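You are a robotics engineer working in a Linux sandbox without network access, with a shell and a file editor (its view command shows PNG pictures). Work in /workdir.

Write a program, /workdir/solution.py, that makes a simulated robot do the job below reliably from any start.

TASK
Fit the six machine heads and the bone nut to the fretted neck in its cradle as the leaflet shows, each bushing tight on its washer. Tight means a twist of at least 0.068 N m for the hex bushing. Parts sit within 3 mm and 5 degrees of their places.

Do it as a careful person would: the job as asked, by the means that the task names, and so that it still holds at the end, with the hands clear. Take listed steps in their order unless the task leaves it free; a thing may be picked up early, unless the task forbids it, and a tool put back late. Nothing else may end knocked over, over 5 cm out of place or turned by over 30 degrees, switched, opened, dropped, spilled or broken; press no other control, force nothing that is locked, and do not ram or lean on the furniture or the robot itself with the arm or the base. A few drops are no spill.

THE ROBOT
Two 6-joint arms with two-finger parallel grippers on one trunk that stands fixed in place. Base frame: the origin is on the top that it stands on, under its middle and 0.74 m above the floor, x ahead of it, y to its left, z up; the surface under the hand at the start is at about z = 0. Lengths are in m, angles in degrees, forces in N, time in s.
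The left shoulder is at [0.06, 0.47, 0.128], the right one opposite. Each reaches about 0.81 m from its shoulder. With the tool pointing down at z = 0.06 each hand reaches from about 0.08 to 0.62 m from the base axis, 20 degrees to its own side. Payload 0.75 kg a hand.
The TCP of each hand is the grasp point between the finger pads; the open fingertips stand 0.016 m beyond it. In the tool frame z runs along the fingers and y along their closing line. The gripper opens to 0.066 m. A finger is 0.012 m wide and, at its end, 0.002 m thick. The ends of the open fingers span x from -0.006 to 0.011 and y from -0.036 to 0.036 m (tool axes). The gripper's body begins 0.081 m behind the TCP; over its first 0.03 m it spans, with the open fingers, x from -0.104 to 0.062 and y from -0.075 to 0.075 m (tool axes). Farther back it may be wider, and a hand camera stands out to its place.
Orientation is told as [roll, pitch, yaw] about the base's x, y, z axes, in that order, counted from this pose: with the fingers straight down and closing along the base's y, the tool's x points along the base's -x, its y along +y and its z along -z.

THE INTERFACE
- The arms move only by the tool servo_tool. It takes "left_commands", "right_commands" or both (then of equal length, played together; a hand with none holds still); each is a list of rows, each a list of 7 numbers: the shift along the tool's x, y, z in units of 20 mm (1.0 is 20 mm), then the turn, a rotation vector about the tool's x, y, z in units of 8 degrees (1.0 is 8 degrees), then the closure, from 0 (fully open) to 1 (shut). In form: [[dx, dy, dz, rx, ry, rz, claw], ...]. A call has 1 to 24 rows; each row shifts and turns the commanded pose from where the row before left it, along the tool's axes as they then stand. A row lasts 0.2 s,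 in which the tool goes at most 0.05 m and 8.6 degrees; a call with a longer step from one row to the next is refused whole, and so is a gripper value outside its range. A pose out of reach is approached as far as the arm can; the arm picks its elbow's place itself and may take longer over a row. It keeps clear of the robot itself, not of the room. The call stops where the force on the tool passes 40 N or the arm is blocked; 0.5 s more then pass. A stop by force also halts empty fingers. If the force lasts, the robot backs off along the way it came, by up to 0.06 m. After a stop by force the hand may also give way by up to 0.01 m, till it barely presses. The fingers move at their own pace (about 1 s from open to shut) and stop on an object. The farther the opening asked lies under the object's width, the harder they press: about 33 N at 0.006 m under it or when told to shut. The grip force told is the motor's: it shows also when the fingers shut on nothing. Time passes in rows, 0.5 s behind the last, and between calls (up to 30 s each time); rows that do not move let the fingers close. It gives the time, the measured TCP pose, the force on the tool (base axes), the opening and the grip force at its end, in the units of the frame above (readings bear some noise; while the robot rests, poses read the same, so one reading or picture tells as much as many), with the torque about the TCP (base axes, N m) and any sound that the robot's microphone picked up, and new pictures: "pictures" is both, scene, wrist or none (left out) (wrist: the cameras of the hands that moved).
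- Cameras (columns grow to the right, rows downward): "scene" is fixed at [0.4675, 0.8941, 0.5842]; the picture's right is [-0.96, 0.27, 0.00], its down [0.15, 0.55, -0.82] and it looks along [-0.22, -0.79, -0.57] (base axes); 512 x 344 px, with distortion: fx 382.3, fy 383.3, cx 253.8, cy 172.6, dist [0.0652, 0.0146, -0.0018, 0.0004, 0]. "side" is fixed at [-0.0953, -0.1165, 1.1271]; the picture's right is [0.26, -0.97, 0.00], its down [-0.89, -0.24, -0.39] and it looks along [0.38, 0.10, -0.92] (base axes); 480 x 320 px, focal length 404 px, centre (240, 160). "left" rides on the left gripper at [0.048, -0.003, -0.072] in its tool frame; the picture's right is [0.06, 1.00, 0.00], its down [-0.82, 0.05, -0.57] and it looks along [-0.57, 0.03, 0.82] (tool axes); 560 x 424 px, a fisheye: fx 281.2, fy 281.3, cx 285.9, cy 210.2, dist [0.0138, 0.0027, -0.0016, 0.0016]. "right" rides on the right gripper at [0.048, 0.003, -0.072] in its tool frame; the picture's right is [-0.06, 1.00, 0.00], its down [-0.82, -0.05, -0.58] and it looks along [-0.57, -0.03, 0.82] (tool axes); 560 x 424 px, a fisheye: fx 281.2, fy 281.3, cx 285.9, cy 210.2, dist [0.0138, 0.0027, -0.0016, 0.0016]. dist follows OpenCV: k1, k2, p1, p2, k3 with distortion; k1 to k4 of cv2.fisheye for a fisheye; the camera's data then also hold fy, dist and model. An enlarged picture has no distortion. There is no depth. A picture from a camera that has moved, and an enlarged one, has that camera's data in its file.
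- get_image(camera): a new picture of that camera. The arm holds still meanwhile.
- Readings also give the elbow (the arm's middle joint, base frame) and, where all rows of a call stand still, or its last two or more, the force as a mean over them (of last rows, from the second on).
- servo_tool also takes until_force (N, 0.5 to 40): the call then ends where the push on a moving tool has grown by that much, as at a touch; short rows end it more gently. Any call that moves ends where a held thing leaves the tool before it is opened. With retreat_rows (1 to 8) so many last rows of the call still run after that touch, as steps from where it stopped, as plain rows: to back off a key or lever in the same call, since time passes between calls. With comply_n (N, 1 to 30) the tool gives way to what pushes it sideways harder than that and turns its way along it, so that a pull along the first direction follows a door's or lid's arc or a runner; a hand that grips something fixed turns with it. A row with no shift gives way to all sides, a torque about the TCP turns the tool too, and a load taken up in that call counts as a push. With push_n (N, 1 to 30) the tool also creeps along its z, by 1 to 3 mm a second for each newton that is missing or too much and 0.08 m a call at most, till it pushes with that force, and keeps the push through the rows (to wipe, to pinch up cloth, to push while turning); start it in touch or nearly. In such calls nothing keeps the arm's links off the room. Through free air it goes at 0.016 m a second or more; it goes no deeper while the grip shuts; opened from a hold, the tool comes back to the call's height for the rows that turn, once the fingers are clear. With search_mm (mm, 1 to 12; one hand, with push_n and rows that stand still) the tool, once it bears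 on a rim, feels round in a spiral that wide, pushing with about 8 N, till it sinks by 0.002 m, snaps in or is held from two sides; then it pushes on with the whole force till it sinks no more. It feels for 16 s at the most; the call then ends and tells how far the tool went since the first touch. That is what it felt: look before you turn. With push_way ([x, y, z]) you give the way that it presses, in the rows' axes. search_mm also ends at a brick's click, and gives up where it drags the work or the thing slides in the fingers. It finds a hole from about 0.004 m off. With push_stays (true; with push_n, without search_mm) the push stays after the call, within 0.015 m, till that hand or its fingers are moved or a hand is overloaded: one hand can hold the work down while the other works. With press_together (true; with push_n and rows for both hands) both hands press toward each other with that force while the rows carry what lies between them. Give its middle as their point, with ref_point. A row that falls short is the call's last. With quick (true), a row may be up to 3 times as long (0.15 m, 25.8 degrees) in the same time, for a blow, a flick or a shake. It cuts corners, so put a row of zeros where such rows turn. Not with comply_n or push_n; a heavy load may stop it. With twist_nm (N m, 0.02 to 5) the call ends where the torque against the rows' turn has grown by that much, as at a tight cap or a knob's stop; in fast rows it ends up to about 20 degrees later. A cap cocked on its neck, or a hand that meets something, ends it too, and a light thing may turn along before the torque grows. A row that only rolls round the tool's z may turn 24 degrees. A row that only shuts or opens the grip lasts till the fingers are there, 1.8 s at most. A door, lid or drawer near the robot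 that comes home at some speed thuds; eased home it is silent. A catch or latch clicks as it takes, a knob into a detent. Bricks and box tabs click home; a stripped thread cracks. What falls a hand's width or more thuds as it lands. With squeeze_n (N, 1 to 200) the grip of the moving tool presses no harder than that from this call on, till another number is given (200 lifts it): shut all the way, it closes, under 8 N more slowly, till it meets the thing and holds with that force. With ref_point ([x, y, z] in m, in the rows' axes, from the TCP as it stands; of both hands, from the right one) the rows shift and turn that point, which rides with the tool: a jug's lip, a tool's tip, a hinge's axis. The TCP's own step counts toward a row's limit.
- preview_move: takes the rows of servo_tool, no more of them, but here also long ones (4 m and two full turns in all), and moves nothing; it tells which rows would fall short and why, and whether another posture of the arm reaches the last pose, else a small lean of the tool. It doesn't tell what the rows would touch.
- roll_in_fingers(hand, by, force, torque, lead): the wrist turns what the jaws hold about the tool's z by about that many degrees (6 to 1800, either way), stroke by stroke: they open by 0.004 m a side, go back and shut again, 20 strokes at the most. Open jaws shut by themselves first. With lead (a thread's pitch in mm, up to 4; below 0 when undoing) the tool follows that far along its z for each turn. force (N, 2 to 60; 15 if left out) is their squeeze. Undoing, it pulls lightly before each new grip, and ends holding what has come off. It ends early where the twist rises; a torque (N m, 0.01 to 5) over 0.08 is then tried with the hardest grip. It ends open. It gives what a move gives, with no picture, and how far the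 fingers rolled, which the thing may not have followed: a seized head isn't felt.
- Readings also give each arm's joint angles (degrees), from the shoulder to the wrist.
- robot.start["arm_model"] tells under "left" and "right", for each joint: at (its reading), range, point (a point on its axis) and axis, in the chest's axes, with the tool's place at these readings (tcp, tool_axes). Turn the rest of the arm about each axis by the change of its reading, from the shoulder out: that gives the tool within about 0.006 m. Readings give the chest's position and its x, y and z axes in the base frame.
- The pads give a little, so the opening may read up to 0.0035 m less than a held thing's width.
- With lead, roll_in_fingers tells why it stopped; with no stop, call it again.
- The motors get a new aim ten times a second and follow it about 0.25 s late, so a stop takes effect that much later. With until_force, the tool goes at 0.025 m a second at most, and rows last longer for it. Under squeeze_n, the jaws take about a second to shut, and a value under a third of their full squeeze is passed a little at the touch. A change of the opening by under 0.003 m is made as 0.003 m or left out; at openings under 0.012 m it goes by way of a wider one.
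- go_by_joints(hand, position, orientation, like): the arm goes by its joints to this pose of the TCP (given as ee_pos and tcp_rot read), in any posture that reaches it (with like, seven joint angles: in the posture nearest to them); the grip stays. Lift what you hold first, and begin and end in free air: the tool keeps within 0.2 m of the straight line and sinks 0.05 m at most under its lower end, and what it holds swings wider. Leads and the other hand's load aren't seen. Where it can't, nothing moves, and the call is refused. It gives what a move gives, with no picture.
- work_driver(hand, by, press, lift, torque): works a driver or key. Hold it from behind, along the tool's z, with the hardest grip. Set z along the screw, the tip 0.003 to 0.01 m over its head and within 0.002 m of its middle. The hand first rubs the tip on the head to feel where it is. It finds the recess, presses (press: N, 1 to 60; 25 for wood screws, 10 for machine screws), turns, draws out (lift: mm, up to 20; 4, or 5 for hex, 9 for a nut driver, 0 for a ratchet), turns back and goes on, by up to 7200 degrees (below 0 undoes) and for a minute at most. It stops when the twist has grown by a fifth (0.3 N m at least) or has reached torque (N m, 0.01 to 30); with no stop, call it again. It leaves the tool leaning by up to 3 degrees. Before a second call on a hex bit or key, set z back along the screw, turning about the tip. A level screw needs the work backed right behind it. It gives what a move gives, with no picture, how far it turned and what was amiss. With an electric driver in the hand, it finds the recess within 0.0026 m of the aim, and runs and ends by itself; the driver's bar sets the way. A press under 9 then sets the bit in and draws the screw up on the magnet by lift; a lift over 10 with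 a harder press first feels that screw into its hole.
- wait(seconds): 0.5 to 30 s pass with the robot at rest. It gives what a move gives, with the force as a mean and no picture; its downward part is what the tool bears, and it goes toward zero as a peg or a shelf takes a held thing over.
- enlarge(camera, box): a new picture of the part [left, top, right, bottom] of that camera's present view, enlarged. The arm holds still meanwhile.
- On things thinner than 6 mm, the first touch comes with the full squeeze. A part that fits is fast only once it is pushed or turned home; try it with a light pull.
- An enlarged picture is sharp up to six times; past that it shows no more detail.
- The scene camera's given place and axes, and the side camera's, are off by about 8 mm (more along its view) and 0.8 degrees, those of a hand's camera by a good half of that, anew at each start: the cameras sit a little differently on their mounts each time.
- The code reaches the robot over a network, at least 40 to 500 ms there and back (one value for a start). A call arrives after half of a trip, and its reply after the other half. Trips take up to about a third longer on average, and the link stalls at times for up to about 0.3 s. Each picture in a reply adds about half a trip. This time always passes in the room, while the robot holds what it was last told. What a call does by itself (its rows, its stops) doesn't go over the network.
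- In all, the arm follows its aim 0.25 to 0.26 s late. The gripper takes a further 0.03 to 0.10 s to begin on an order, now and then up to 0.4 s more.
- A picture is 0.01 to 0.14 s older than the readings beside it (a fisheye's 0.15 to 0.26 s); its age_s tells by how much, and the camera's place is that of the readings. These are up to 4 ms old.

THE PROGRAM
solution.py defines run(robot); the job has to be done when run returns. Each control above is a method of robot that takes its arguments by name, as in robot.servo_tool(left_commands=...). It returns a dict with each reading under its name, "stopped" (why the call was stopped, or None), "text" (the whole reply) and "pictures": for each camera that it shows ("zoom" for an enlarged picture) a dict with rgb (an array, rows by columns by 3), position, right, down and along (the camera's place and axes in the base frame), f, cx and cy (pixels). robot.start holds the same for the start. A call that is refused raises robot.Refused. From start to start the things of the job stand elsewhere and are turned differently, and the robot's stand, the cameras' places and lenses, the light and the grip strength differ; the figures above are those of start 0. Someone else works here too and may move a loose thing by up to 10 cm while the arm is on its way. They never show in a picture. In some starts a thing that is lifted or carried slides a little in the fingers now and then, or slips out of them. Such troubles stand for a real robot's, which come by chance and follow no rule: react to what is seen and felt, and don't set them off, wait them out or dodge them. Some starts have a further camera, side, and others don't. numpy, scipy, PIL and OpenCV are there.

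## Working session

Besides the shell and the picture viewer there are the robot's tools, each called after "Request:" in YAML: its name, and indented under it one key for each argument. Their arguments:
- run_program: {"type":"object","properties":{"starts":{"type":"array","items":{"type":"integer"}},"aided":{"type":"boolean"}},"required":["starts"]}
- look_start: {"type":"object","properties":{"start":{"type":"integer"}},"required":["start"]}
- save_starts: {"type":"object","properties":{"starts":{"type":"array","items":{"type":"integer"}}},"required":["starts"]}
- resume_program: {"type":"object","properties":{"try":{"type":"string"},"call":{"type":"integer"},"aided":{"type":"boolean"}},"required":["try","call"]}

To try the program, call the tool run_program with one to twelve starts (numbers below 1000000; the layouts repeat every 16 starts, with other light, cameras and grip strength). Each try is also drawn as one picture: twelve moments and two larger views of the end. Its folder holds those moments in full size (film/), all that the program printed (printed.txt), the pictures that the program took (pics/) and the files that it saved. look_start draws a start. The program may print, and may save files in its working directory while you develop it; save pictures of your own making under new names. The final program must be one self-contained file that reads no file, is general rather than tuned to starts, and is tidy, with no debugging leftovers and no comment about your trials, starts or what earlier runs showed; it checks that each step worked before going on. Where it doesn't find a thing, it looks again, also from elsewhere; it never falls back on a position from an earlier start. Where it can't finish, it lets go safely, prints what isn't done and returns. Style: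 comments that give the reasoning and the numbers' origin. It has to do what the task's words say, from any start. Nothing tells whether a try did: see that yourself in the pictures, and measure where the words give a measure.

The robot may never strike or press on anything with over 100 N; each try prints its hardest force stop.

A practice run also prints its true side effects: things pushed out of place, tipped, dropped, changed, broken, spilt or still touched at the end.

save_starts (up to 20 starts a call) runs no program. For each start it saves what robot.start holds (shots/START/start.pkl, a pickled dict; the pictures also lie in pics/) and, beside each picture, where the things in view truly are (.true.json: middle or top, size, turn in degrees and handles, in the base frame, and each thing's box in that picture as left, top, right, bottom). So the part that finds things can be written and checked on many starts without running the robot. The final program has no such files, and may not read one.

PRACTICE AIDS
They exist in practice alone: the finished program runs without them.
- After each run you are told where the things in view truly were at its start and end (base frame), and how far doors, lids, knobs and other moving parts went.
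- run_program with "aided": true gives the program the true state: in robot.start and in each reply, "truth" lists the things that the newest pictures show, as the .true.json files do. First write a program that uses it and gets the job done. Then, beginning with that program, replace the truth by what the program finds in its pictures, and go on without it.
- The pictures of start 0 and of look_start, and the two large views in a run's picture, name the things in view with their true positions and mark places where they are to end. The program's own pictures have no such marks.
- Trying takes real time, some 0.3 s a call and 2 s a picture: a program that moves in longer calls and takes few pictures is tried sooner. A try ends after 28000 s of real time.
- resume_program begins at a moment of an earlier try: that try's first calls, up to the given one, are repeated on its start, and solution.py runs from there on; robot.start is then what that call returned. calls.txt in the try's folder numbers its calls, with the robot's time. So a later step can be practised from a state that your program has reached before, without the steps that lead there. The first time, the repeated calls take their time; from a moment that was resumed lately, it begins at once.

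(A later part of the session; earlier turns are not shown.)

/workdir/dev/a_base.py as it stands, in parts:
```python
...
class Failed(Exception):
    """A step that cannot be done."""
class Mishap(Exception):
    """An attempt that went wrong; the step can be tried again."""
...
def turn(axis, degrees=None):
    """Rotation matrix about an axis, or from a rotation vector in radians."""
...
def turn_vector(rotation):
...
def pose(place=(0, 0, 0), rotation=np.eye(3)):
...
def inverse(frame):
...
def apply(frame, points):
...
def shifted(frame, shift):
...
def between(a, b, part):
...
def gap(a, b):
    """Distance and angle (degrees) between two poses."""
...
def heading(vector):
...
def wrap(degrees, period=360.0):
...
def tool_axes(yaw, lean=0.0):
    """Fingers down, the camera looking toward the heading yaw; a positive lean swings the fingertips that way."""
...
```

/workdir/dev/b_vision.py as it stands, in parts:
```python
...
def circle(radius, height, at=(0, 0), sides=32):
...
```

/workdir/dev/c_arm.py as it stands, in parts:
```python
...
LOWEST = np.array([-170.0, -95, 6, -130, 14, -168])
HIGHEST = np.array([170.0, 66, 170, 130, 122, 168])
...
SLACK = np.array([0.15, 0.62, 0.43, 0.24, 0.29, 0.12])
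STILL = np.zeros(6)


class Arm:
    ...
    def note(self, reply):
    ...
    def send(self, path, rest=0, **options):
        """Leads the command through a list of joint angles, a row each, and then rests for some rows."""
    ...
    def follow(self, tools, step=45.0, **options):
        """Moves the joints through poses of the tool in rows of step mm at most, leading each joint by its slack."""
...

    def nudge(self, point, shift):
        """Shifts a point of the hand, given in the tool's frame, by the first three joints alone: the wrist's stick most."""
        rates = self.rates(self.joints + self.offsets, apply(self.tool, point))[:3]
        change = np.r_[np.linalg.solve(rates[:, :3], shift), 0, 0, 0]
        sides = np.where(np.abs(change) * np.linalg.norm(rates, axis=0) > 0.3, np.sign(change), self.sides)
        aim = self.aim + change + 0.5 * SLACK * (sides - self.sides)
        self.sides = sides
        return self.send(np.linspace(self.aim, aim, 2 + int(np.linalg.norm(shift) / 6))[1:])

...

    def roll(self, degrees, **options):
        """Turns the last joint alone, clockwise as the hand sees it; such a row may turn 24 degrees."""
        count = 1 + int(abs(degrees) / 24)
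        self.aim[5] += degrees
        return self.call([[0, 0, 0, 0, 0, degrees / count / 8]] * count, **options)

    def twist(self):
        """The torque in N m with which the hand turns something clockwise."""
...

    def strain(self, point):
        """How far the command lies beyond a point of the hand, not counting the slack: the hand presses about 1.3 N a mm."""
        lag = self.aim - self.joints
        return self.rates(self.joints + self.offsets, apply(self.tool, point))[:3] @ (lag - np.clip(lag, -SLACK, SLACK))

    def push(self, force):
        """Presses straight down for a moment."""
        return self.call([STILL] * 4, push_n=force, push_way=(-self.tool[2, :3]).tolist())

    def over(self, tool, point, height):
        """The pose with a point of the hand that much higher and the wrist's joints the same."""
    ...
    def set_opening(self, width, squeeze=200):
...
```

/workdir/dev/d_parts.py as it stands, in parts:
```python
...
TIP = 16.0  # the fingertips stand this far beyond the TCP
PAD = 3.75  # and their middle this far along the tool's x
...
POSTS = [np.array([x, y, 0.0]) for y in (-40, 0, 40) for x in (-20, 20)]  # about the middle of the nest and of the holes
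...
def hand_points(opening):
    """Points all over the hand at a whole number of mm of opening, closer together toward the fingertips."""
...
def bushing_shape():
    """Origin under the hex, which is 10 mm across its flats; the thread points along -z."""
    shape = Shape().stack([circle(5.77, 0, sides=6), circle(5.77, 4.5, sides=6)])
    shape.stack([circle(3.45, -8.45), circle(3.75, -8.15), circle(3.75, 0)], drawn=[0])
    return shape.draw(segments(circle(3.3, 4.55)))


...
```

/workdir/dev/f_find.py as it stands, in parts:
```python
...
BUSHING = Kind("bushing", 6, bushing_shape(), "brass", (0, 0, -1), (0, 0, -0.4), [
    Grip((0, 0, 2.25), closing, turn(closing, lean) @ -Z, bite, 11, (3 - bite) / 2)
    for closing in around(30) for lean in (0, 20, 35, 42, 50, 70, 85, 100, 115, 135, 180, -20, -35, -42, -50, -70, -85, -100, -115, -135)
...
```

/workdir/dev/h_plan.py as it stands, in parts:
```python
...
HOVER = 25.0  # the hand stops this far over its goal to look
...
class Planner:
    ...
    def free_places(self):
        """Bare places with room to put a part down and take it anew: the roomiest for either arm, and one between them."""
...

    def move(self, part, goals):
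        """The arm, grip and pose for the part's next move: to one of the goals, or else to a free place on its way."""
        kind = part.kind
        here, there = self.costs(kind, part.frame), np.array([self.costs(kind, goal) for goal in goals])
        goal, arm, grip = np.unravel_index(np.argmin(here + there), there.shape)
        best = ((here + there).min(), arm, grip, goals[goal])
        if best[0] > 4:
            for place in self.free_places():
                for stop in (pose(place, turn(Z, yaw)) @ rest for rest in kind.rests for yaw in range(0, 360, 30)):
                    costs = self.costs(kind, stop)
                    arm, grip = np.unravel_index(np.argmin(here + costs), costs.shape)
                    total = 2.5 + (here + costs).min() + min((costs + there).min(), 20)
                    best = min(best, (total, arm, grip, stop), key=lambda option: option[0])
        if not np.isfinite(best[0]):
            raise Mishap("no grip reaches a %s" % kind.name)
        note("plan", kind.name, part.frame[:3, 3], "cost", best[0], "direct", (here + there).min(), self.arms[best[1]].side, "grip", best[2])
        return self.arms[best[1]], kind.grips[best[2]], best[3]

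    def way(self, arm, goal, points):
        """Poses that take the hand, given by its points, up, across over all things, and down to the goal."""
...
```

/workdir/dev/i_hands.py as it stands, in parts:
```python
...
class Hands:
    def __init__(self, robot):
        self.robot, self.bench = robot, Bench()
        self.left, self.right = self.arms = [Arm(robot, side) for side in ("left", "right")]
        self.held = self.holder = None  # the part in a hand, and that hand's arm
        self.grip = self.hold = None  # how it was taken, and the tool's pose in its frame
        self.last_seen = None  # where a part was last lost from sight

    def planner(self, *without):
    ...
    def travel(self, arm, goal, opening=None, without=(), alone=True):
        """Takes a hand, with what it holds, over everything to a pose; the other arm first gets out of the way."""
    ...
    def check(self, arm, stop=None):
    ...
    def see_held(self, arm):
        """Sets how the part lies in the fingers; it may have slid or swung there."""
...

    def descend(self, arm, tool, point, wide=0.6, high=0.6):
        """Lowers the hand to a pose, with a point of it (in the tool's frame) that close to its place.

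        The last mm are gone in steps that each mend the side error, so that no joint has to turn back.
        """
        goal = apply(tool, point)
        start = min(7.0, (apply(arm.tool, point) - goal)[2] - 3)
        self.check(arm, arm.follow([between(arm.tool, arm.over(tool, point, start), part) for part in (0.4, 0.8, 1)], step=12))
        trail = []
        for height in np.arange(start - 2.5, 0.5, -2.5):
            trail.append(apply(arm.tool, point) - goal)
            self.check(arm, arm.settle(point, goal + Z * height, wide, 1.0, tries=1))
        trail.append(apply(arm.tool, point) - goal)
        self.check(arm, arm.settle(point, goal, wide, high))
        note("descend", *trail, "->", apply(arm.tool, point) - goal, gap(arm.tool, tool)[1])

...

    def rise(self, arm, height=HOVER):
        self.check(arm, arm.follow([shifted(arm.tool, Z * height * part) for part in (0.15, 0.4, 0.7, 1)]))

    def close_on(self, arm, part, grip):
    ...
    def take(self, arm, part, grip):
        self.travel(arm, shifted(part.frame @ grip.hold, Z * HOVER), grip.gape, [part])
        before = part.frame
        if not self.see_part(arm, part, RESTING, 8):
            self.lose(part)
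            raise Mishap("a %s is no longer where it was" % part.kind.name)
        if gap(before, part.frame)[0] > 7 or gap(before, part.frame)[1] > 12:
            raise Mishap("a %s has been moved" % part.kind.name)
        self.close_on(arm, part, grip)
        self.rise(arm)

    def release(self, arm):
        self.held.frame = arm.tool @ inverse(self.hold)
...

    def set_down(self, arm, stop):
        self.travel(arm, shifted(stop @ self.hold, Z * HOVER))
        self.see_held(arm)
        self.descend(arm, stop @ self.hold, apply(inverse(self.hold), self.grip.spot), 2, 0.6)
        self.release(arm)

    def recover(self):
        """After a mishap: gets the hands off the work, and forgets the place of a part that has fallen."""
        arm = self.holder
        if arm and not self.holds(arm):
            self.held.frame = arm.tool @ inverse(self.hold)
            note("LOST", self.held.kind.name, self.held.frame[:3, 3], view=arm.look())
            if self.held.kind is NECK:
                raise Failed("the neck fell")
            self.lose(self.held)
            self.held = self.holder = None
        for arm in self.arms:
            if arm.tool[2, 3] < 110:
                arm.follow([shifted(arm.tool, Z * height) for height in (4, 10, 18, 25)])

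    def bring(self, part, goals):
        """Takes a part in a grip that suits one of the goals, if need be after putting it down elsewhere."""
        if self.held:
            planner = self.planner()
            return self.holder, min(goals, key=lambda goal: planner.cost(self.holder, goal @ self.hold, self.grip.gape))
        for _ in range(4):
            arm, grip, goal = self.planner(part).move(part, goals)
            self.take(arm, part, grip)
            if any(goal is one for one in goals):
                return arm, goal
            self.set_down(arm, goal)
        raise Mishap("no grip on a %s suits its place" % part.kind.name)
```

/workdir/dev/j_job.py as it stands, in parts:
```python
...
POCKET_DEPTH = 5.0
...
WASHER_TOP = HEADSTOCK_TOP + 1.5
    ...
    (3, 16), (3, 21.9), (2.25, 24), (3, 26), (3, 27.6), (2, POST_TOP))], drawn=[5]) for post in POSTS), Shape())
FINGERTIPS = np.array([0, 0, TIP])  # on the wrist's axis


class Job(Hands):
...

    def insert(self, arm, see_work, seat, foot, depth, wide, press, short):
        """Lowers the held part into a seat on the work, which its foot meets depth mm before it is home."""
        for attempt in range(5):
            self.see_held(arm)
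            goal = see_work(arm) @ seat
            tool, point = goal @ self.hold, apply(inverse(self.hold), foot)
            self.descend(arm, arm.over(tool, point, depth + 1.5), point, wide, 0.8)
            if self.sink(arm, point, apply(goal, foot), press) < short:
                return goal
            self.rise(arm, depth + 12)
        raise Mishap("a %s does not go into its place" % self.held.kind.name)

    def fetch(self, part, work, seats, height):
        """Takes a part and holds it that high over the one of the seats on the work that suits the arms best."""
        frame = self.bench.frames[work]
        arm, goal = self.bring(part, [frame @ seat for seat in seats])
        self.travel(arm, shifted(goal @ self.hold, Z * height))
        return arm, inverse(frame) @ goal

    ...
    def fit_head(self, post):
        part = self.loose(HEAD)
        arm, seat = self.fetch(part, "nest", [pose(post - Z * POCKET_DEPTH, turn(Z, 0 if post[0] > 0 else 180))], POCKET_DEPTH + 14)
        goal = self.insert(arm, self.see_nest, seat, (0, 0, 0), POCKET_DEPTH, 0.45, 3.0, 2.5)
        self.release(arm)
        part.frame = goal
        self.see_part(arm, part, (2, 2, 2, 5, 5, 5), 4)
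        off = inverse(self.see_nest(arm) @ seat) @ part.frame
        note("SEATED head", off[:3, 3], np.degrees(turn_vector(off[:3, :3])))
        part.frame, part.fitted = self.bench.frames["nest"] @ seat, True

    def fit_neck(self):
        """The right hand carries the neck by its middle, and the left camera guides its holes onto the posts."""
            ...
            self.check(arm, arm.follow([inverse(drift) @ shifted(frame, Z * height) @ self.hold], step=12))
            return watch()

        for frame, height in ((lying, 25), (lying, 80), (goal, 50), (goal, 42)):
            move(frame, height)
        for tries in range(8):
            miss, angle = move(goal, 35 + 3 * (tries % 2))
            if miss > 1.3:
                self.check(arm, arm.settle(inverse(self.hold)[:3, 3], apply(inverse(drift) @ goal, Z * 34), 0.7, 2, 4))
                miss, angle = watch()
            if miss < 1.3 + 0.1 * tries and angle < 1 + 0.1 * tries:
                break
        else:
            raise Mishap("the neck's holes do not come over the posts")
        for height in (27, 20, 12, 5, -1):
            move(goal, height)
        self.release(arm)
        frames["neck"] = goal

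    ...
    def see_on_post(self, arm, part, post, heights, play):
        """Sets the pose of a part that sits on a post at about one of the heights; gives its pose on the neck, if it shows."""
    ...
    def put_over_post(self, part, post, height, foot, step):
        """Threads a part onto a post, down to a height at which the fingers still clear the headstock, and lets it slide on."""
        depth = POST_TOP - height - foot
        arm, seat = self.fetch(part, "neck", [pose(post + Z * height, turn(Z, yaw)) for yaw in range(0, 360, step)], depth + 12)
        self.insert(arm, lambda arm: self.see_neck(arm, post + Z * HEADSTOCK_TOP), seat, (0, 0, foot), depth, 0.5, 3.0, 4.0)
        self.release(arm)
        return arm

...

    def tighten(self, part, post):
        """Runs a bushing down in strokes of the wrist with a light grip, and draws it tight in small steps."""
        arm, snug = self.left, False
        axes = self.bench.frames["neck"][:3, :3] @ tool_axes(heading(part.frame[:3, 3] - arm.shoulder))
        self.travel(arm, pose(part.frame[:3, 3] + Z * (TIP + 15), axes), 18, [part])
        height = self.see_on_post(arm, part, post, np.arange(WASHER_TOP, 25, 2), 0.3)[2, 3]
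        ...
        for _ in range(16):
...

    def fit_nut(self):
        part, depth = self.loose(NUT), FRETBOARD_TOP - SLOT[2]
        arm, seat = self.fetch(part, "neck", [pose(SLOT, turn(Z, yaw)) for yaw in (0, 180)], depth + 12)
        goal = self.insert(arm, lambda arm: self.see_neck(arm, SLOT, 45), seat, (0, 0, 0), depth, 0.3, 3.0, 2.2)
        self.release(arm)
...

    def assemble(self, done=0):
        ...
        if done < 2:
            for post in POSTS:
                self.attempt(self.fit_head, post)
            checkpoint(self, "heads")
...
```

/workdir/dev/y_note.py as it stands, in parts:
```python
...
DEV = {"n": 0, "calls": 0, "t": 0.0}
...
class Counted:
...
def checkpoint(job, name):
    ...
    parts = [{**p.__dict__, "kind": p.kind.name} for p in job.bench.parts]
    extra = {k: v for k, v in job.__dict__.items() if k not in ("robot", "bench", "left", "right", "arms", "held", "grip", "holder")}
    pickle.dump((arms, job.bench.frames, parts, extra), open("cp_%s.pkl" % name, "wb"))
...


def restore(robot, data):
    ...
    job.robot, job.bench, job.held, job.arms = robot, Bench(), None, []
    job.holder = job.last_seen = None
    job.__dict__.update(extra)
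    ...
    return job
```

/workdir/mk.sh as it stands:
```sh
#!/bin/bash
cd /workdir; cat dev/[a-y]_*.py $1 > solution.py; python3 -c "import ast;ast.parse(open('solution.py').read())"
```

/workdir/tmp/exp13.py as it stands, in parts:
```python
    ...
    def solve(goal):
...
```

```bash
cd /workdir
python3 - <<'E'
import re
p='dev/c_arm.py'; s=open(p).read()
a=s.index('    def nudge(self'); b=s.index('    def roll(self')
s=s[:a]+'''    def steer(self, point, goal, wide):
        """The turns of the first three joints that take a point of the hand to a goal, and the shoulder's mm a degree.

        The waist and the elbow are left alone where the shoulder would swing the point past the goal within wide mm.
        """
        here = apply(self.tool, point)
        rates = self.rates(self.joints + self.offsets, here)[:3, :3]
        lever, change = np.linalg.norm(rates[:, 1]), np.linalg.solve(rates, goal - here)
        change[np.abs(change) * np.linalg.norm(np.cross(rates.T, rates[:, 1] / lever), axis=1) <= wide] = 0
        change[1] = (goal - here - rates @ change) @ rates[:, 1] / lever ** 2
        return change, lever

    def nudge(self, change):
        """Turns the first three joints a little.

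        A joint that is left at the edge of its slack slips on by chance, so all but the shoulder end in the middle of it.
        """
        change = np.r_[change, 0, 0, 0]
        rest = np.array([0, np.sign(change[1]) or self.sides[1], 0, 0, 0, 0])
        sides = np.where(change, np.sign(change), rest)
        lead, self.sides = self.aim + change + 0.8 * SLACK * (sides - self.sides), rest
        return self.send([lead] if np.all(sides == rest) else [lead, lead, lead + 0.8 * SLACK * (rest - sides)])

    def settle(self, point, goal, wide, high, over=0.0, tries=8):
        """Brings a point of the hand within wide and high mm of the goal, or of the place over mm before it on the
        shoulder's arc. Each try lands about 0.5 mm off, by chance. It gives up where something bars the way down."""
        lead = 0.0
        for attempt in range(tries):
            ease, height = 1 + 0.08 * attempt, apply(self.tool, point)[2]
            change, lever = self.steer(point, goal, wide * ease)
            change[1] -= over / lever
            change[1] *= abs(change[1]) * lever > high * ease
            if not change.any() or lead > STALL:
                return None
            stop = self.nudge(0.8 * change)
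            if stop:
                return stop
            lead = max(0.0, lead + 0.8 * change[1] * lever - height + apply(self.tool, point)[2]) * (change[1] >= 0)

'''+s[b:]
a=s.index('    def strain(self'); b=s.index('    def push(self')
s=s[:a]+s[b:]
s=s.replace("STILL = np.zeros(6)\n","STALL = 5.5  # friction holds the shoulder back by up to 4 mm more than its slack; beyond this, something is in the way\nSTILL = np.zeros(6)\n")
open(p,'w').write(s)

p='dev/i_hands.py'; s=open(p).read()
a=s.index('    def descend(self'); b=s.index('    def rise(self')
s=s[:a]+'''    def descend(self, arm, tool, point, wide=0.6, high=0.6, over=0.0):
        """Lowers the hand to a pose, with a point of it (in the tool's frame) that close to its place, or over mm short of it.

        The last mm are gone in steps that each mend the side error, so that the shoulder need not turn back.
        """
        goal = apply(tool, point)
        start = min(7.0, (apply(arm.tool, point) - goal)[2] - 3)
        self.check(arm, arm.follow([between(arm.tool, arm.over(tool, point, start), part) for part in (0.4, 0.8, 1)], step=12))
        trail = []
        for height in np.arange(start - 2.5, over + 0.5, -2.5):
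            trail.append(apply(arm.tool, point) - goal)
            self.check(arm, arm.settle(point, goal + Z * height, wide, 1.0, tries=1))
        trail.append(apply(arm.tool, point) - goal)
        self.check(arm, arm.settle(point, goal, wide, high, over))
        note("descend", *[t.round(1) for t in trail], "->", apply(arm.tool, point) - goal, gap(arm.tool, tool)[1])

    def sink(self, arm, point, goal, depth):
        """Lowers a point of the hand past a rim to its goal depth mm under that, and tells how far under the rim it got.

        Till it is past the rim only the shoulder moves, which keeps the aim best.
        """
        lead, height, trail = 0.0, (apply(arm.tool, point) - goal)[2], []
        for _ in range(14):
            if height < 0.8 or lead > STALL:
                break
            step, before = min(3.0, height + 0.5), height
            self.check(arm, arm.nudge(arm.steer(point, goal + Z * (height - step), np.inf if height > depth - 1.5 else 1.0)[0]))
            height = (apply(arm.tool, point) - goal)[2]
            lead = max(0.0, lead + step - before + height) * (height < depth + 1.2)
            trail.append(np.r_[apply(arm.tool, point) - goal, lead, arm.force[2]].round(1))
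        note("sink", depth, *trail)
        return depth - height

'''+s[b:]
a=s.index('        self.close_on(arm, part, grip)\n        self.rise(arm)'); 
s=s.replace('        self.close_on(arm, part, grip)\n        self.rise(arm)\n','        self.close_on(arm, part, grip)\n        self.rise(arm)\n        self.see_held(arm)\n')
a=s.index('    def set_down(self'); b=s.index('    def recover(self')
s=s[:a]+'''    def set_down(self, arm, stop):
        """Puts the held part on the table; if it has swung in the fingers, it tips onto its side by itself."""
        tool = stop @ self.grip.hold
        lowest = min(apply(tool @ inverse(self.hold), self.held.kind.hull)[:, 2].min(), apply(tool, hand_points(0))[:, 2].min())
        tool = shifted(tool, Z * (0.5 - lowest))
        self.travel(arm, shifted(tool, Z * HOVER))
        self.descend(arm, tool, apply(inverse(self.hold), self.grip.spot), 2, 0.8)
        part = self.held
        self.release(arm)
        part.frame = shifted(stop, (part.frame[:3, 3] - stop[:3, 3]) * [1, 1, 0])

'''+s[b:]
a=s.index('    def bring(self')
s=s[:a]+'''    def bring(self, part, goals):
        """Takes a part in a grip that suits one of the goals, if need be after putting it down elsewhere."""
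        for _ in range(5):
            if not self.held:
                arm, grip, self.stop = self.planner(part).move(part, goals)
                self.take(arm, part, grip)
            arm, planner = self.holder, self.planner()
            costs = [planner.cost(arm, goal @ self.hold, self.grip.gape) for goal in goals]
            direct = any(self.stop is goal for goal in goals)
            if min(costs) < (np.inf if direct else 3) and self.gripped_well():
                return arm, goals[np.argmin(costs)]
            self.set_down(arm, planner.rest(arm, part.kind, self.grip) if direct else self.stop)
        raise Mishap("no grip on a %s suits its place" % part.kind.name)

    def gripped_well(self):
        """Whether the spot by which the part was taken is still on the pads."""
        spot = apply(inverse(self.hold), self.grip.spot)
        return abs(spot[0] - PAD) < 4.5 and spot[2] < TIP + 0.7
'''
s=s.replace("        self.grip = self.hold = None  # how it was taken, and the tool's pose in its frame\n","        self.grip = self.hold = None  # how it was taken, and the tool's pose in its frame\n        self.stop = None  # the pose that it was taken for\n")
open(p,'w').write(s)

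p='dev/h_plan.py'; s=open(p).read()
s=s.replace('''    def move(self, part, goals):''','''    def stops(self, kind):
        return [pose(place, turn(Z, yaw)) @ rest for place in self.free_places() for rest in kind.rests for yaw in range(0, 360, 30)]

    def rest(self, arm, kind, grip):
        """A pose on the table in which the arm can let go of a part."""
        cost, stop = min(((self.cost(arm, stop @ grip.hold, grip.gape), stop) for stop in self.stops(kind)), key=lambda pair: pair[0])
        if not np.isfinite(cost):
            raise Failed("there is no place to put a %s down" % kind.name)
        return stop

    def move(self, part, goals):''')
a=s.index('            for place in self.free_places():'); b=s.index('        if not np.isfinite(best[0])')
s=s[:a]+'''            for stop in self.stops(kind):
                costs = self.costs(kind, stop)
                arm, grip = np.unravel_index(np.argmin(here + costs), costs.shape)
                total = 2.5 + (here + costs).min() + min((costs + there).min(), 20)
                best = min(best, (total, arm, grip, stop), key=lambda option: option[0])
'''+s[b:]
open(p,'w').write(s)

p='dev/f_find.py'; s=open(p).read()
s=s.replace("turn(closing, lean) @ -Z, bite, 11, (3 - bite) / 2)","turn(closing, lean) @ -Z, bite, 11, (3 - bite) / 2 + (lean < 0))")
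open(p,'w').write(s)
p='dev/d_parts.py'; s=open(p).read()
s=s.replace("circle(3.3, 4.55)","circle(3.05, 4.5)")
open(p,'w').write(s)

p='dev/j_job.py'; s=open(p).read()
a=s.index('    def insert(self'); b=s.index('    def fetch(self')
s=s[:a]+'''    def insert(self, arm, see_work, seat, foot, depth, wide, enough):
        """Lowers the held part into a seat on the work, whose rim its foot meets depth mm before it is home.

        The hand lands up to 1 mm off by chance, so a part that stays on the rim is lifted and tried again.
        """
        for attempt in range(6):
            self.see_held(arm)
            goal = see_work(arm) @ seat
            if not self.gripped_well() or not np.isfinite(self.planner().cost(arm, goal @ self.hold, self.grip.gape)):
                raise Mishap("a %s has shifted in the fingers" % self.held.kind.name)
            tool, point = goal @ self.hold, apply(inverse(self.hold), foot)
            self.descend(arm, arm.over(tool, point, depth), point, wide, 1.3, 2.7)
            if self.sink(arm, point, apply(goal, foot), depth) > enough:
                return goal
            self.rise(arm, 14)
        raise Mishap("a %s does not go into its place" % self.held.kind.name)

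'''+s[b:]
s=s.replace("seat, (0, 0, 0), POCKET_DEPTH, 0.45, 3.0, 2.5)","seat, (0, 0, 0), POCKET_DEPTH, 0.4, 2.5)")
s=s.replace("seat, (0, 0, foot), depth, 0.5, 3.0, 4.0)","seat, (0, 0, foot), depth, 0.4, 4.0)")
s=s.replace("seat, (0, 0, 0), depth, 0.3, 3.0, 2.2)","seat, (0, 0, 0), depth, 0.3, 2.0)")
s=s.replace("Z * 34), 0.7, 2, 4))","Z * 34), 0.7, 2, tries=4))")
s=s.replace('''        for height in (27, 20, 12, 5, -1):
            move(goal, height)
''','''        for height in (28, 20, 12, 5, -1):
            if move(goal, height)[0] > 1.3 and height > 10:
                self.check(arm, arm.settle(inverse(self.hold)[:3, 3], apply(inverse(drift) @ goal, Z * height), 0.8, 4, tries=2))
''')
s=s.replace('''        note("SEATED head", off[:3, 3], np.degrees(turn_vector(off[:3, :3])))
''','''        note("SEATED head", off[:3, 3], np.degrees(turn_vector(off[:3, :3])))
        if np.linalg.norm(off[:2, 3]) > 2.5 or off[2, 3] > 3.2 or gap(off, pose())[1] > 7:
            raise Mishap("a machine head does not sit in its pocket")
''')
a=s.index('    def tighten(self'); b=s.index('    def fit_nut(self')
s=s[:a]+'''    def run_down(self, arm, part, height):
        """Screws a bushing on in strokes of the wrist, and tells whether it came tight."""
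        seat, flats = part.frame[:3, 3] - Z * (height - WASHER_TOP), heading(part.frame[:3, 0])
        for stroke in range(int((height - WASHER_TOP) * 360 / 300) + 3):
            back = wrap(heading(arm.tool[:3, 0]) - flats, 60)
            self.check(arm, arm.roll(back - 60 * np.floor((arm.joints[5] + back - LOWEST[5]) / 60)))
            tips = seat + Z * max(1.2, height - WASHER_TOP - 1.5)
            if stroke:
                self.check(arm, arm.settle(SCREWING, tips, 0.8, 0.6, tries=5))
            else:
                self.descend(arm, shifted(arm.tool, tips - apply(arm.tool, SCREWING)), SCREWING, 0.8, 0.6)
            arm.set_opening(0)
            before, twists, at = arm.joints[5], [], apply(arm.tool, SCREWING) - tips
            stop = arm.roll(HIGHEST[5] - before, twist_nm=0.06)
            note("stroke", arm.joints[5] - before, arm.opening, arm.twist(), arm.force, at, apply(arm.tool, SCREWING) - tips)
            while stop and arm.opening > 8 and len(twists) < 14 and arm.joints[5] < HIGHEST[5] and not is_tight(twists):
                self.check(arm, arm.roll(3))
                twists.append(arm.twist())
                note("  twist", twists[-1], arm.opening)
            height, flats, gripped = height - (arm.joints[5] - before) / 360, heading(arm.tool[:3, 0]), 8 < arm.opening < 10.2
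            arm.set_opening(18)
            if is_tight(twists) or not gripped:
                break
        self.rise(arm, 14)
        return is_tight(twists)

    def tighten(self, part, post):
        arm, tight = self.left, False
        axes = self.bench.frames["neck"][:3, :3] @ tool_axes(heading(part.frame[:3, 3] - arm.shoulder))
        for _ in range(5):
            self.travel(arm, pose(part.frame[:3, 3] + Z * (TIP + 16), axes), 18, [part])
            height = self.see_on_post(arm, part, post, np.arange(WASHER_TOP, 29, 2), 0.3)[2, 3]
            if tight and height < WASHER_TOP + 1:
                return
            tight = self.run_down(arm, part, height)
        raise Mishap("a bushing does not come tight")

'''+s[b:]
s=s.replace('FINGERTIPS = np.array([0, 0, TIP])  # on the wrist\'s axis\n','''SCREWING = np.array([2.0, 0, TIP])  # near the wrist's axis, yet so far onto the pads that they span a flat of the hex


def is_tight(twists):
    """The torque reads with a spread of 0.03 N m, so the mean of three readings has to reach twice the 0.068 N m asked."""
    return len(twists) >= 3 and np.mean(twists[-3:]) > 0.14
''')
open(p,'w').write(s)
E
sed -i 's/job.holder = job.last_seen = None/job.holder = job.last_seen = job.stop = None/' dev/y_note.py; sed -i 's/"held", "grip", "holder")/"held", "grip", "holder", "stop")/' dev/y_note.py
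cat tmp/plan.py; python3 -m pyflakes --version; ls shots
```

```text
exec(open('/workdir/dev/dbg.py').read())
def note(*a,**k): print('  ',*[round(x,2) if isinstance(x,float) else x for x in a])
print([(k.name,len(k.grips),len(k.rests)) for k in (HEAD,BUSHING,NUT,WASHER)],len(hand_points(20)))
class Rb: pass
for s in (0,1,4,7,9):
    r=Rb(); r.start=pickle.load(open(f'shots/{s}/start.pkl','rb')); job=Job(r)
    fr,parts,_=pickle.load(open(f'runs/011_start{s}/bench.pkl','rb')); K={k.name:k for k in LOOSE}
    job.bench.frames=fr; job.bench.parts=[Part(K[n],f) for n,f in parts]; print(s,fr['nest'][:3,3])
    t0=time.time()
    for p,post in zip([p for p in job.bench.parts if p.kind is HEAD],POSTS):
        g=fr['nest']@pose(post-Z*5.4,turn(Z,0 if post[0]>0 else 180)); arm,grip,goal=job.planner(p).move(p,[g]); 
        pl=job.planner(p); w=pl.way(arm,shifted(p.frame@grip.hold,Z*25),hand_points(14)); p.frame=g
    fr['neck']=fr['nest']@pose((0,0,5.6))
    for p,post in zip([p for p in job.bench.parts if p.kind is BUSHING],POSTS):
        G=[fr['neck']@pose(post+Z*21,turn(Z,a)) for a in range(0,360,15)]
        try: arm,grip,goal=job.planner(p).move(p,G); T=p.frame@grip.hold; print('      lean',np.degrees(np.arcsin(T[2,[0,1]])),'bite',3-2*grip.cost,'place',np.degrees(np.arcsin((goal@grip.hold)[2,[0,1]])),goal[:3,3])
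        except Mishap as e: print(e,p.frame[:3,3])
        p.frame=G[0]
    print(time.time()-t0)
0
1
10
11
12
13
14
15
2
3
4
5
6
7
8
9
python3.13: No module named pyflakes
```

```bash
cd /workdir; python3 - <<'E'
p='dev/i_hands.py'; s=open(p).read()
s=s.replace("        self.stop = None  # the pose that it was taken for\n","")
a=s.index('    def bring(self')
s=s[:a]+'''    def fitness(self, goals):
        """The cost of putting the held part on each goal as it now lies in the fingers; the last 2 mm it may slide."""
        spot, planner = apply(inverse(self.hold), self.grip.spot), self.planner()
        on_pads = abs(spot[0] - PAD) < 4.5 and spot[2] < TIP + 0.7
        return [planner.cost(self.holder, shifted(goal @ self.hold, Z * 2), self.grip.gape) if on_pads else np.inf for goal in goals]

    def bring(self, part, goals):
        """Takes a part in a grip that suits one of the goals, if need be after putting it down elsewhere."""
        for _ in range(5):
            stop = None
            if not self.held:
                arm, grip, stop = self.planner(part).move(part, goals)
                self.take(arm, part, grip)
            arm, costs = self.holder, self.fitness(goals)
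            if min(costs) < (np.inf if stop is None else 3):
                return arm, goals[np.argmin(costs)]
            self.set_down(arm, self.planner().rest(arm, part.kind, self.grip) if stop is None else stop)
        raise Mishap("no grip on a %s suits its place" % part.kind.name)
'''
open(p,'w').write(s)
p='dev/h_plan.py'; s=open(p).read()
s=s.replace('''"""The arm, grip and pose for the part's next move: to one of the goals, or else to a free place on its way."""''','''"""The arm and the grip for a part's next move, and a free place on its way unless it can go straight to a goal."""''')
s=s.replace('''        goal, arm, grip = np.unravel_index(np.argmin(here + there), there.shape)
        best = ((here + there).min(), arm, grip, goals[goal])''','''        _, arm, grip = np.unravel_index(np.argmin(here + there), there.shape)
        best = ((here + there).min(), arm, grip, None)''')
open(p,'w').write(s)
p='dev/j_job.py'; s=open(p).read()
s=s.replace("if not self.gripped_well() or not np.isfinite(self.planner().cost(arm, goal @ self.hold, self.grip.gape)):","if not np.isfinite(self.fitness([shifted(goal, Z * 1.5)])[0]):")
s=s.replace("axes), 18, [part])","axes), 22, [part])").replace("arm.set_opening(18)","arm.set_opening(22)")
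s=s.replace("while stop and arm.opening > 8 and len","while stop and \"torque\" in stop and len")
s=s.replace("            for post in POSTS:\n                self.attempt(self.fit_washer, post)","            for post in POSTS[:DEV.get('few', 6)]:\n                self.attempt(self.fit_washer, post)")
s=s.replace("            for post in POSTS:\n                self.attempt(self.tighten","            for post in POSTS[:DEV.get('few', 6)]:\n                self.attempt(self.tighten")
open(p,'w').write(s)
E
cat > tmp/few.py <<'E'


def run(robot):
    job = Job(Counted(robot)); DEV['arms'] = job.arms; DEV['few'] = 1
    try:
        job.assemble()
    except (Failed, Mishap) as e: note('FAILED', e); print(e)
E
cat > dev/sumry.py <<'E'
import sys,glob,re
keys=('MISHAP','FAILED','LOST','STOPPED','SOUND','CHECKPOINT')
for d in sorted(glob.glob('/workdir/runs/%s*'%sys.argv[1]),key=lambda d:int(d.split('start')[1])):
    L=open(d+'/log.txt').read().split('\n')[:-1]
    print('==',d.split('/')[-1],'end',L[-1].split(']')[0],'sinks',sum(' sink ' in l for l in L),'takes',sum(' gripped ' in l for l in L))
    for l in L:
        if any(k in l for k in keys[:-1]) and 'torque grew' not in l: print('   ',l[:150])
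E
./mk.sh tmp/few.py
```

```text
(no output)
```

Request:
run_program:
  starts: [2,3,5,6,14,15]

```text
start 2: the program ran to its end; ended at 28 s after 19 calls; force stops 0; side effects: none; picture: runs/025_start2/film.png
truly, at the start (base frame, m): fretted maple neck middle [0.411, -0.222, 0.014], turned -89.0 degrees; slotted bone nut middle [0.281, 0.234, 0.005], turned -89.0 degrees; machine head middle [0.289, 0.284, 0.02], turned 36.0 degrees; dished washer middle [0.436, 0.399, 0.018], turned -82.0 degrees; machine head middle [0.264, 0.417, 0.02], turned 148.0 degrees; dished washer middle [0.441, 0.365, 0.018], turned -82.0 degrees; machine head middle [0.206, 0.201, 0.02], turned 24.0 degrees; dished washer middle [0.446, 0.332, 0.018], turned -82.0 degrees; machine head middle [0.602, 0.393, 0.02], turned 40.0 degrees; dished washer middle [0.451, 0.298, 0.018], turned -82.0 degrees; machine head middle [0.586, 0.17, 0.02], turned -106.0 degrees; dished washer middle [0.456, 0.264, 0.018], turned -82.0 degrees; machine head middle [0.577, 0.248, 0.02], turned 134.0 degrees; dished washer middle [0.46, 0.231, 0.018], turned -82.0 degrees; hex bushing middle [0.559, 0.379, 0.005], turned -36.0 degrees; hex bushing middle [0.517, 0.121, 0.005], turned 93.0 degrees
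truly, at the end (base frame, m): fretted maple neck middle [0.411, -0.222, 0.014], turned -89.0 degrees; slotted bone nut middle [0.281, 0.234, 0.005], turned -89.0 degrees; machine head middle [0.289, 0.284, 0.02], turned 36.0 degrees; dished washer middle [0.436, 0.399, 0.018], turned -82.0 degrees; machine head middle [0.264, 0.417, 0.02], turned 148.0 degrees; dished washer middle [0.441, 0.365, 0.018], turned -82.0 degrees; machine head middle [0.206, 0.201, 0.02], turned 24.0 degrees; dished washer middle [0.446, 0.332, 0.018], turned -82.0 degrees; machine head middle [0.602, 0.393, 0.02], turned 40.0 degrees; dished washer middle [0.451, 0.298, 0.018], turned -82.0 degrees; machine head middle [0.586, 0.17, 0.02], turned -106.0 degrees; dished washer middle [0.456, 0.264, 0.018], turned -82.0 degrees; machine head middle [0.577, 0.248, 0.02], turned 134.0 degrees; dished washer middle [0.46, 0.231, 0.018], turned -82.0 degrees; hex bushing middle [0.559, 0.379, 0.005], turned -36.0 degrees; hex bushing middle [0.517, 0.121, 0.005], turned 93.0 degrees
there is no free way for the left hand

start 3: the program ran to its end; ended at 34 s after 19 calls; force stops 0; side effects: none; picture: runs/025_start3/film.png
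truly, at the start (base frame, m): fretted maple neck middle [0.406, -0.261, 0.014], turned -90.0 degrees; slotted bone nut middle [0.448, 0.128, 0.005], turned -90.0 degrees; machine head middle [0.322, 0.205, 0.02], turned -32.0 degrees; dished washer middle [0.457, 0.355, 0.018], turned -90.0 degrees; machine head middle [0.606, 0.221, 0.02], turned -120.0 degrees; dished washer middle [0.457, 0.321, 0.018], turned -90.0 degrees; machine head middle [0.164, 0.313, 0.02], turned 38.0 degrees; dished washer middle [0.457, 0.287, 0.018], turned -90.0 degrees; machine head middle [0.59, 0.347, 0.02], turned 96.0 degrees; dished washer middle [0.457, 0.253, 0.018], turned -90.0 degrees; machine head middle [0.445, 0.432, 0.02], turned 99.0 degrees; dished washer middle [0.457, 0.219, 0.018], turned -90.0 degrees; machine head middle [0.291, 0.392, 0.02], turned -172.0 degrees; dished washer middle [0.457, 0.185, 0.018], turned -90.0 degrees; hex bushing middle [0.681, 0.378, 0.005], turned -98.0 degrees; hex bushing middle [0.347, 0.317, 0.005], turned 159.0 degrees
truly, at the end (base frame, m): fretted maple neck middle [0.406, -0.261, 0.014], turned -90.0 degrees; slotted bone nut middle [0.448, 0.128, 0.005], turned -90.0 degrees; machine head middle [0.322, 0.205, 0.02], turned -32.0 degrees; dished washer middle [0.457, 0.355, 0.018], turned -90.0 degrees; machine head middle [0.606, 0.221, 0.02], turned -120.0 degrees; dished washer middle [0.457, 0.321, 0.018], turned -90.0 degrees; machine head middle [0.164, 0.313, 0.02], turned 38.0 degrees; dished washer middle [0.457, 0.287, 0.018], turned -90.0 degrees; machine head middle [0.59, 0.347, 0.02], turned 96.0 degrees; dished washer middle [0.457, 0.253, 0.018], turned -90.0 degrees; machine head middle [0.445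, 0.432, 0.02], turned 99.0 degrees; dished washer middle [0.457, 0.219, 0.018], turned -90.0 degrees; machine head middle [0.291, 0.392, 0.02], turned -172.0 degrees; dished washer middle [0.457, 0.185, 0.018], turned -90.0 degrees; hex bushing middle [0.681, 0.378, 0.005], turned -98.0 degrees; hex bushing middle [0.347, 0.317, 0.005], turned 159.0 degrees
there is no free way for the left hand

start 5: the program ran to its end; ended at 28 s after 19 calls; force stops 0; side effects: none; picture: runs/025_start5/film.png
truly, at the start (base frame, m): fretted maple neck middle [0.42, -0.253, 0.014], turned -92.0 degrees; slotted bone nut middle [0.476, 0.12, 0.005], turned -28.0 degrees; machine head middle [0.279, 0.281, 0.02], turned 42.0 degrees; dished washer middle [0.48, 0.372, 0.018], turned -88.0 degrees; machine head middle [0.354, 0.195, 0.02], turned 43.0 degrees; machine head middle [0.125, 0.24, 0.02], turned 95.0 degrees; machine head middle [0.299, 0.199, 0.02], turned 7.0 degrees; machine head middle [0.226, 0.2, 0.02], turned 113.0 degrees; machine head middle [0.372, 0.304, 0.02], turned -99.0 degrees; hex bushing middle [0.517, 0.089, 0.005], turned 54.0 degrees; hex bushing middle [0.441, 0.287, 0.005], turned 67.0 degrees; hex bushing middle [0.506, 0.494, 0.005], turned 103.0 degrees; hex bushing middle [0.643, 0.204, 0.005], turned -46.0 degrees; hex bushing middle [0.707, 0.187, 0.005], turned 25.0 degrees; hex bushing middle [0.591, 0.173, 0.005], turned 137.0 degrees; neck cradle middle [0.297, -0.195, 0.023], turned -90.0 degrees
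truly, at the end (base frame, m): fretted maple neck middle [0.42, -0.253, 0.014], turned -92.0 degrees; slotted bone nut middle [0.476, 0.12, 0.005], turned -28.0 degrees; machine head middle [0.279, 0.281, 0.02], turned 42.0 degrees; dished washer middle [0.48, 0.372, 0.018], turned -88.0 degrees; machine head middle [0.354, 0.195, 0.02], turned 43.0 degrees; machine head middle [0.125, 0.24, 0.02], turned 95.0 degrees; machine head middle [0.299, 0.199, 0.02], turned 7.0 degrees; dished washer middle [0.483, 0.271, 0.018], turned -88.0 degrees; machine head middle [0.226, 0.2, 0.02], turned 113.0 degrees; dished washer middle [0.484, 0.237, 0.018], turned -88.0 degrees; machine head middle [0.372, 0.304, 0.02], turned -99.0 degrees; dished washer middle [0.485, 0.203, 0.018], turned -88.0 degrees; hex bushing middle [0.517, 0.089, 0.005], turned 54.0 degrees; hex bushing middle [0.441, 0.287, 0.005], turned 67.0 degrees; hex bushing middle [0.506, 0.494, 0.005], turned 103.0 degrees; hex bushing middle [0.643, 0.204, 0.005], turned -46.0 degrees
there is no free way for the left hand

start 6: the program ran to its end; ended at 30 s after 19 calls; force stops 0; side effects: none; picture: runs/025_start6/film.png
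truly, at the start (base frame, m): fretted maple neck middle [0.369, -0.194, 0.014], turned -89.0 degrees; slotted bone nut middle [0.451, -0.01, 0.005], turned -33.0 degrees; machine head middle [0.096, 0.302, 0.02], turned 76.0 degrees; dished washer middle [0.406, 0.347, 0.018], turned -93.0 degrees; machine head middle [0.091, 0.12, 0.02], turned -149.0 degrees; dished washer middle [0.405, 0.313, 0.018], turned -93.0 degrees; machine head middle [0.118, 0.19, 0.02], turned 41.0 degrees; dished washer middle [0.403, 0.279, 0.018], turned -93.0 degrees; machine head middle [0.33, 0.384, 0.02], turned -22.0 degrees; dished washer middle [0.402, 0.245, 0.018], turned -93.0 degrees; machine head middle [0.614, 0.335, 0.02], turned -98.0 degrees; dished washer middle [0.4, 0.211, 0.018], turned -93.0 degrees; machine head middle [0.246, 0.32, 0.02], turned 24.0 degrees; dished washer middle [0.398, 0.177, 0.018], turned -93.0 degrees; hex bushing middle [0.577, 0.25, 0.005], turned 74.0 degrees; hex bushing middle [0.503, 0.231, 0.005], turned 47.0 degrees
truly, at the end (base frame, m): fretted maple neck middle [0.369, -0.194, 0.014], turned -89.0 degrees; slotted bone nut middle [0.451, -0.01, 0.005], turned -33.0 degrees; machine head middle [0.096, 0.302, 0.02], turned 76.0 degrees; dished washer middle [0.406, 0.347, 0.018], turned -93.0 degrees; machine head middle [0.091, 0.12, 0.02], turned -149.0 degrees; dished washer middle [0.405, 0.313, 0.018], turned -93.0 degrees; machine head middle [0.118, 0.19, 0.02], turned 41.0 degrees; dished washer middle [0.403, 0.279, 0.018], turned -93.0 degrees; machine head middle [0.33, 0.384, 0.02], turned -22.0 degrees; dished washer middle [0.402, 0.245, 0.018], turned -93.0 degrees; machine head middle [0.614, 0.335,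 0.02], turned -98.0 degrees; machine head middle [0.246, 0.32, 0.02], turned 24.0 degrees; dished washer middle [0.398, 0.177, 0.018], turned -93.0 degrees; hex bushing middle [0.577, 0.25, 0.005], turned 74.0 degrees; hex bushing middle [0.503, 0.231, 0.005], turned 47.0 degrees; hex bushing middle [0.176, 0.171, 0.005], turned 153.0 degrees
there is no free way for the left hand

start 14: the program ran to its end; ended at 34 s after 21 calls; force stops 0; side effects: none; picture: runs/025_start14/film.png
truly, at the start (base frame, m): fretted maple neck middle [0.43, -0.219, 0.014], turned -89.0 degrees; slotted bone nut middle [0.336, 0.275, 0.005], turned 2.0 degrees; machine head middle [0.451, 0.478, 0.02], turned -68.0 degrees; dished washer middle [0.457, 0.355, 0.018], turned -90.0 degrees; machine head middle [0.228, 0.338, 0.02], turned -86.0 degrees; dished washer middle [0.457, 0.321, 0.018], turned -90.0 degrees; machine head middle [0.396, 0.196, 0.02], turned 1.0 degrees; dished washer middle [0.457, 0.287, 0.018], turned -90.0 degrees; machine head middle [0.253, 0.463, 0.02], turned -16.0 degrees; dished washer middle [0.457, 0.253, 0.018], turned -90.0 degrees; machine head middle [0.323, 0.191, 0.02], turned -149.0 degrees; machine head middle [0.375, 0.423, 0.02], turned -122.0 degrees; dished washer middle [0.457, 0.185, 0.018], turned -90.0 degrees; hex bushing middle [0.575, 0.29, 0.005], turned -177.0 degrees; hex bushing middle [0.563, 0.401, 0.005], turned -150.0 degrees; hex bushing middle [0.454, 0.411, 0.005], turned -124.0 degrees
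truly, at the end (base frame, m): fretted maple neck middle [0.43, -0.219, 0.014], turned -89.0 degrees; slotted bone nut middle [0.336, 0.275, 0.005], turned 2.0 degrees; machine head middle [0.451, 0.478, 0.02], turned -68.0 degrees; dished washer middle [0.457, 0.355, 0.018], turned -90.0 degrees; machine head middle [0.228, 0.338, 0.02], turned -86.0 degrees; dished washer middle [0.457, 0.321, 0.018], turned -90.0 degrees; machine head middle [0.396, 0.196, 0.02], turned 1.0 degrees; dished washer middle [0.457, 0.287, 0.018], turned -90.0 degrees; machine head middle [0.253, 0.463, 0.02], turned -16.0 degrees; dished washer middle [0.457, 0.253, 0.018], turned -90.0 degrees; machine head middle [0.323, 0.191, 0.02], turned -149.0 degrees; dished washer middle [0.457, 0.219, 0.018], turned -90.0 degrees; machine head middle [0.375, 0.423, 0.02], turned -122.0 degrees; dished washer middle [0.457, 0.185, 0.018], turned -90.0 degrees; hex bushing middle [0.575, 0.29, 0.005], turned -177.0 degrees; hex bushing middle [0.563, 0.401, 0.005], turned -150.0 degrees
there is no free way for the left hand

start 15: the program ran to its end; ended at 27 s after 19 calls; force stops 0; side effects: none; picture: runs/025_start15/film.png
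truly, at the start (base frame, m): fretted maple neck middle [0.358, -0.188, 0.014], turned -90.0 degrees; slotted bone nut middle [0.588, 0.231, 0.005], turned 21.0 degrees; machine head middle [0.298, 0.408, 0.02], turned 32.0 degrees; dished washer middle [0.407, 0.405, 0.018], turned -90.0 degrees; machine head middle [0.199, 0.242, 0.02], turned 156.0 degrees; dished washer middle [0.407, 0.371, 0.018], turned -90.0 degrees; machine head middle [0.342, 0.47, 0.02], turned 86.0 degrees; dished washer middle [0.407, 0.337, 0.018], turned -90.0 degrees; machine head middle [0.298, 0.331, 0.02], turned 160.0 degrees; dished washer middle [0.407, 0.303, 0.018], turned -90.0 degrees; machine head middle [0.581, 0.292, 0.02], turned 132.0 degrees; dished washer middle [0.407, 0.269, 0.018], turned -90.0 degrees; machine head middle [0.136, 0.356, 0.02], turned -127.0 degrees; dished washer middle [0.407, 0.235, 0.018], turned -90.0 degrees; hex bushing middle [0.602, 0.372, 0.005], turned -13.0 degrees; hex bushing middle [0.152, 0.122, 0.005], turned 141.0 degrees
truly, at the end (base frame, m): fretted maple neck middle [0.358, -0.188, 0.014], turned -90.0 degrees; slotted bone nut middle [0.588, 0.231, 0.005], turned 21.0 degrees; machine head middle [0.298, 0.408, 0.02], turned 32.0 degrees; dished washer middle [0.407, 0.405, 0.018], turned -90.0 degrees; machine head middle [0.199, 0.242, 0.02], turned 156.0 degrees; dished washer middle [0.407, 0.371, 0.018], turned -90.0 degrees; machine head middle [0.342, 0.47, 0.02], turned 86.0 degrees; dished washer middle [0.407, 0.337, 0.018], turned -90.0 degrees; machine head middle [0.298, 0.331, 0.02], turned 160.0 degrees; dished washer middle [0.407, 0.303, 0.018], turned -90.0 degrees; machine head middle [0.581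, 0.292, 0.02], turned 132.0 degrees; machine head middle [0.136, 0.356, 0.02], turned -127.0 degrees; hex bushing middle [0.602, 0.372, 0.005], turned -13.0 degrees; hex bushing middle [0.152, 0.122, 0.005], turned 141.0 degrees; hex bushing middle [0.633, 0.364, 0.005], turned 175.0 degrees; hex bushing middle [0.248, 0.232, 0.005], turned -38.0 degrees
there is no free way for the left hand
```

```bash
cd /workdir; python3 dev/sumry.py 025
```

```text
== 025_start2 end [19 28 sinks 0 takes 0
    [19 28] FAILED there is no free way for the left hand
== 025_start3 end [19 33 sinks 0 takes 0
    [19 33] FAILED there is no free way for the left hand
== 025_start5 end [19 28 sinks 0 takes 0
    [19 28] FAILED there is no free way for the left hand
== 025_start6 end [19 29 sinks 0 takes 0
    [19 29] FAILED there is no free way for the left hand
== 025_start14 end [21 34 sinks 0 takes 0
    [21 34] FAILED there is no free way for the left hand
== 025_start15 end [19 27 sinks 0 takes 0
    [19 27] FAILED there is no free way for the left hand
```

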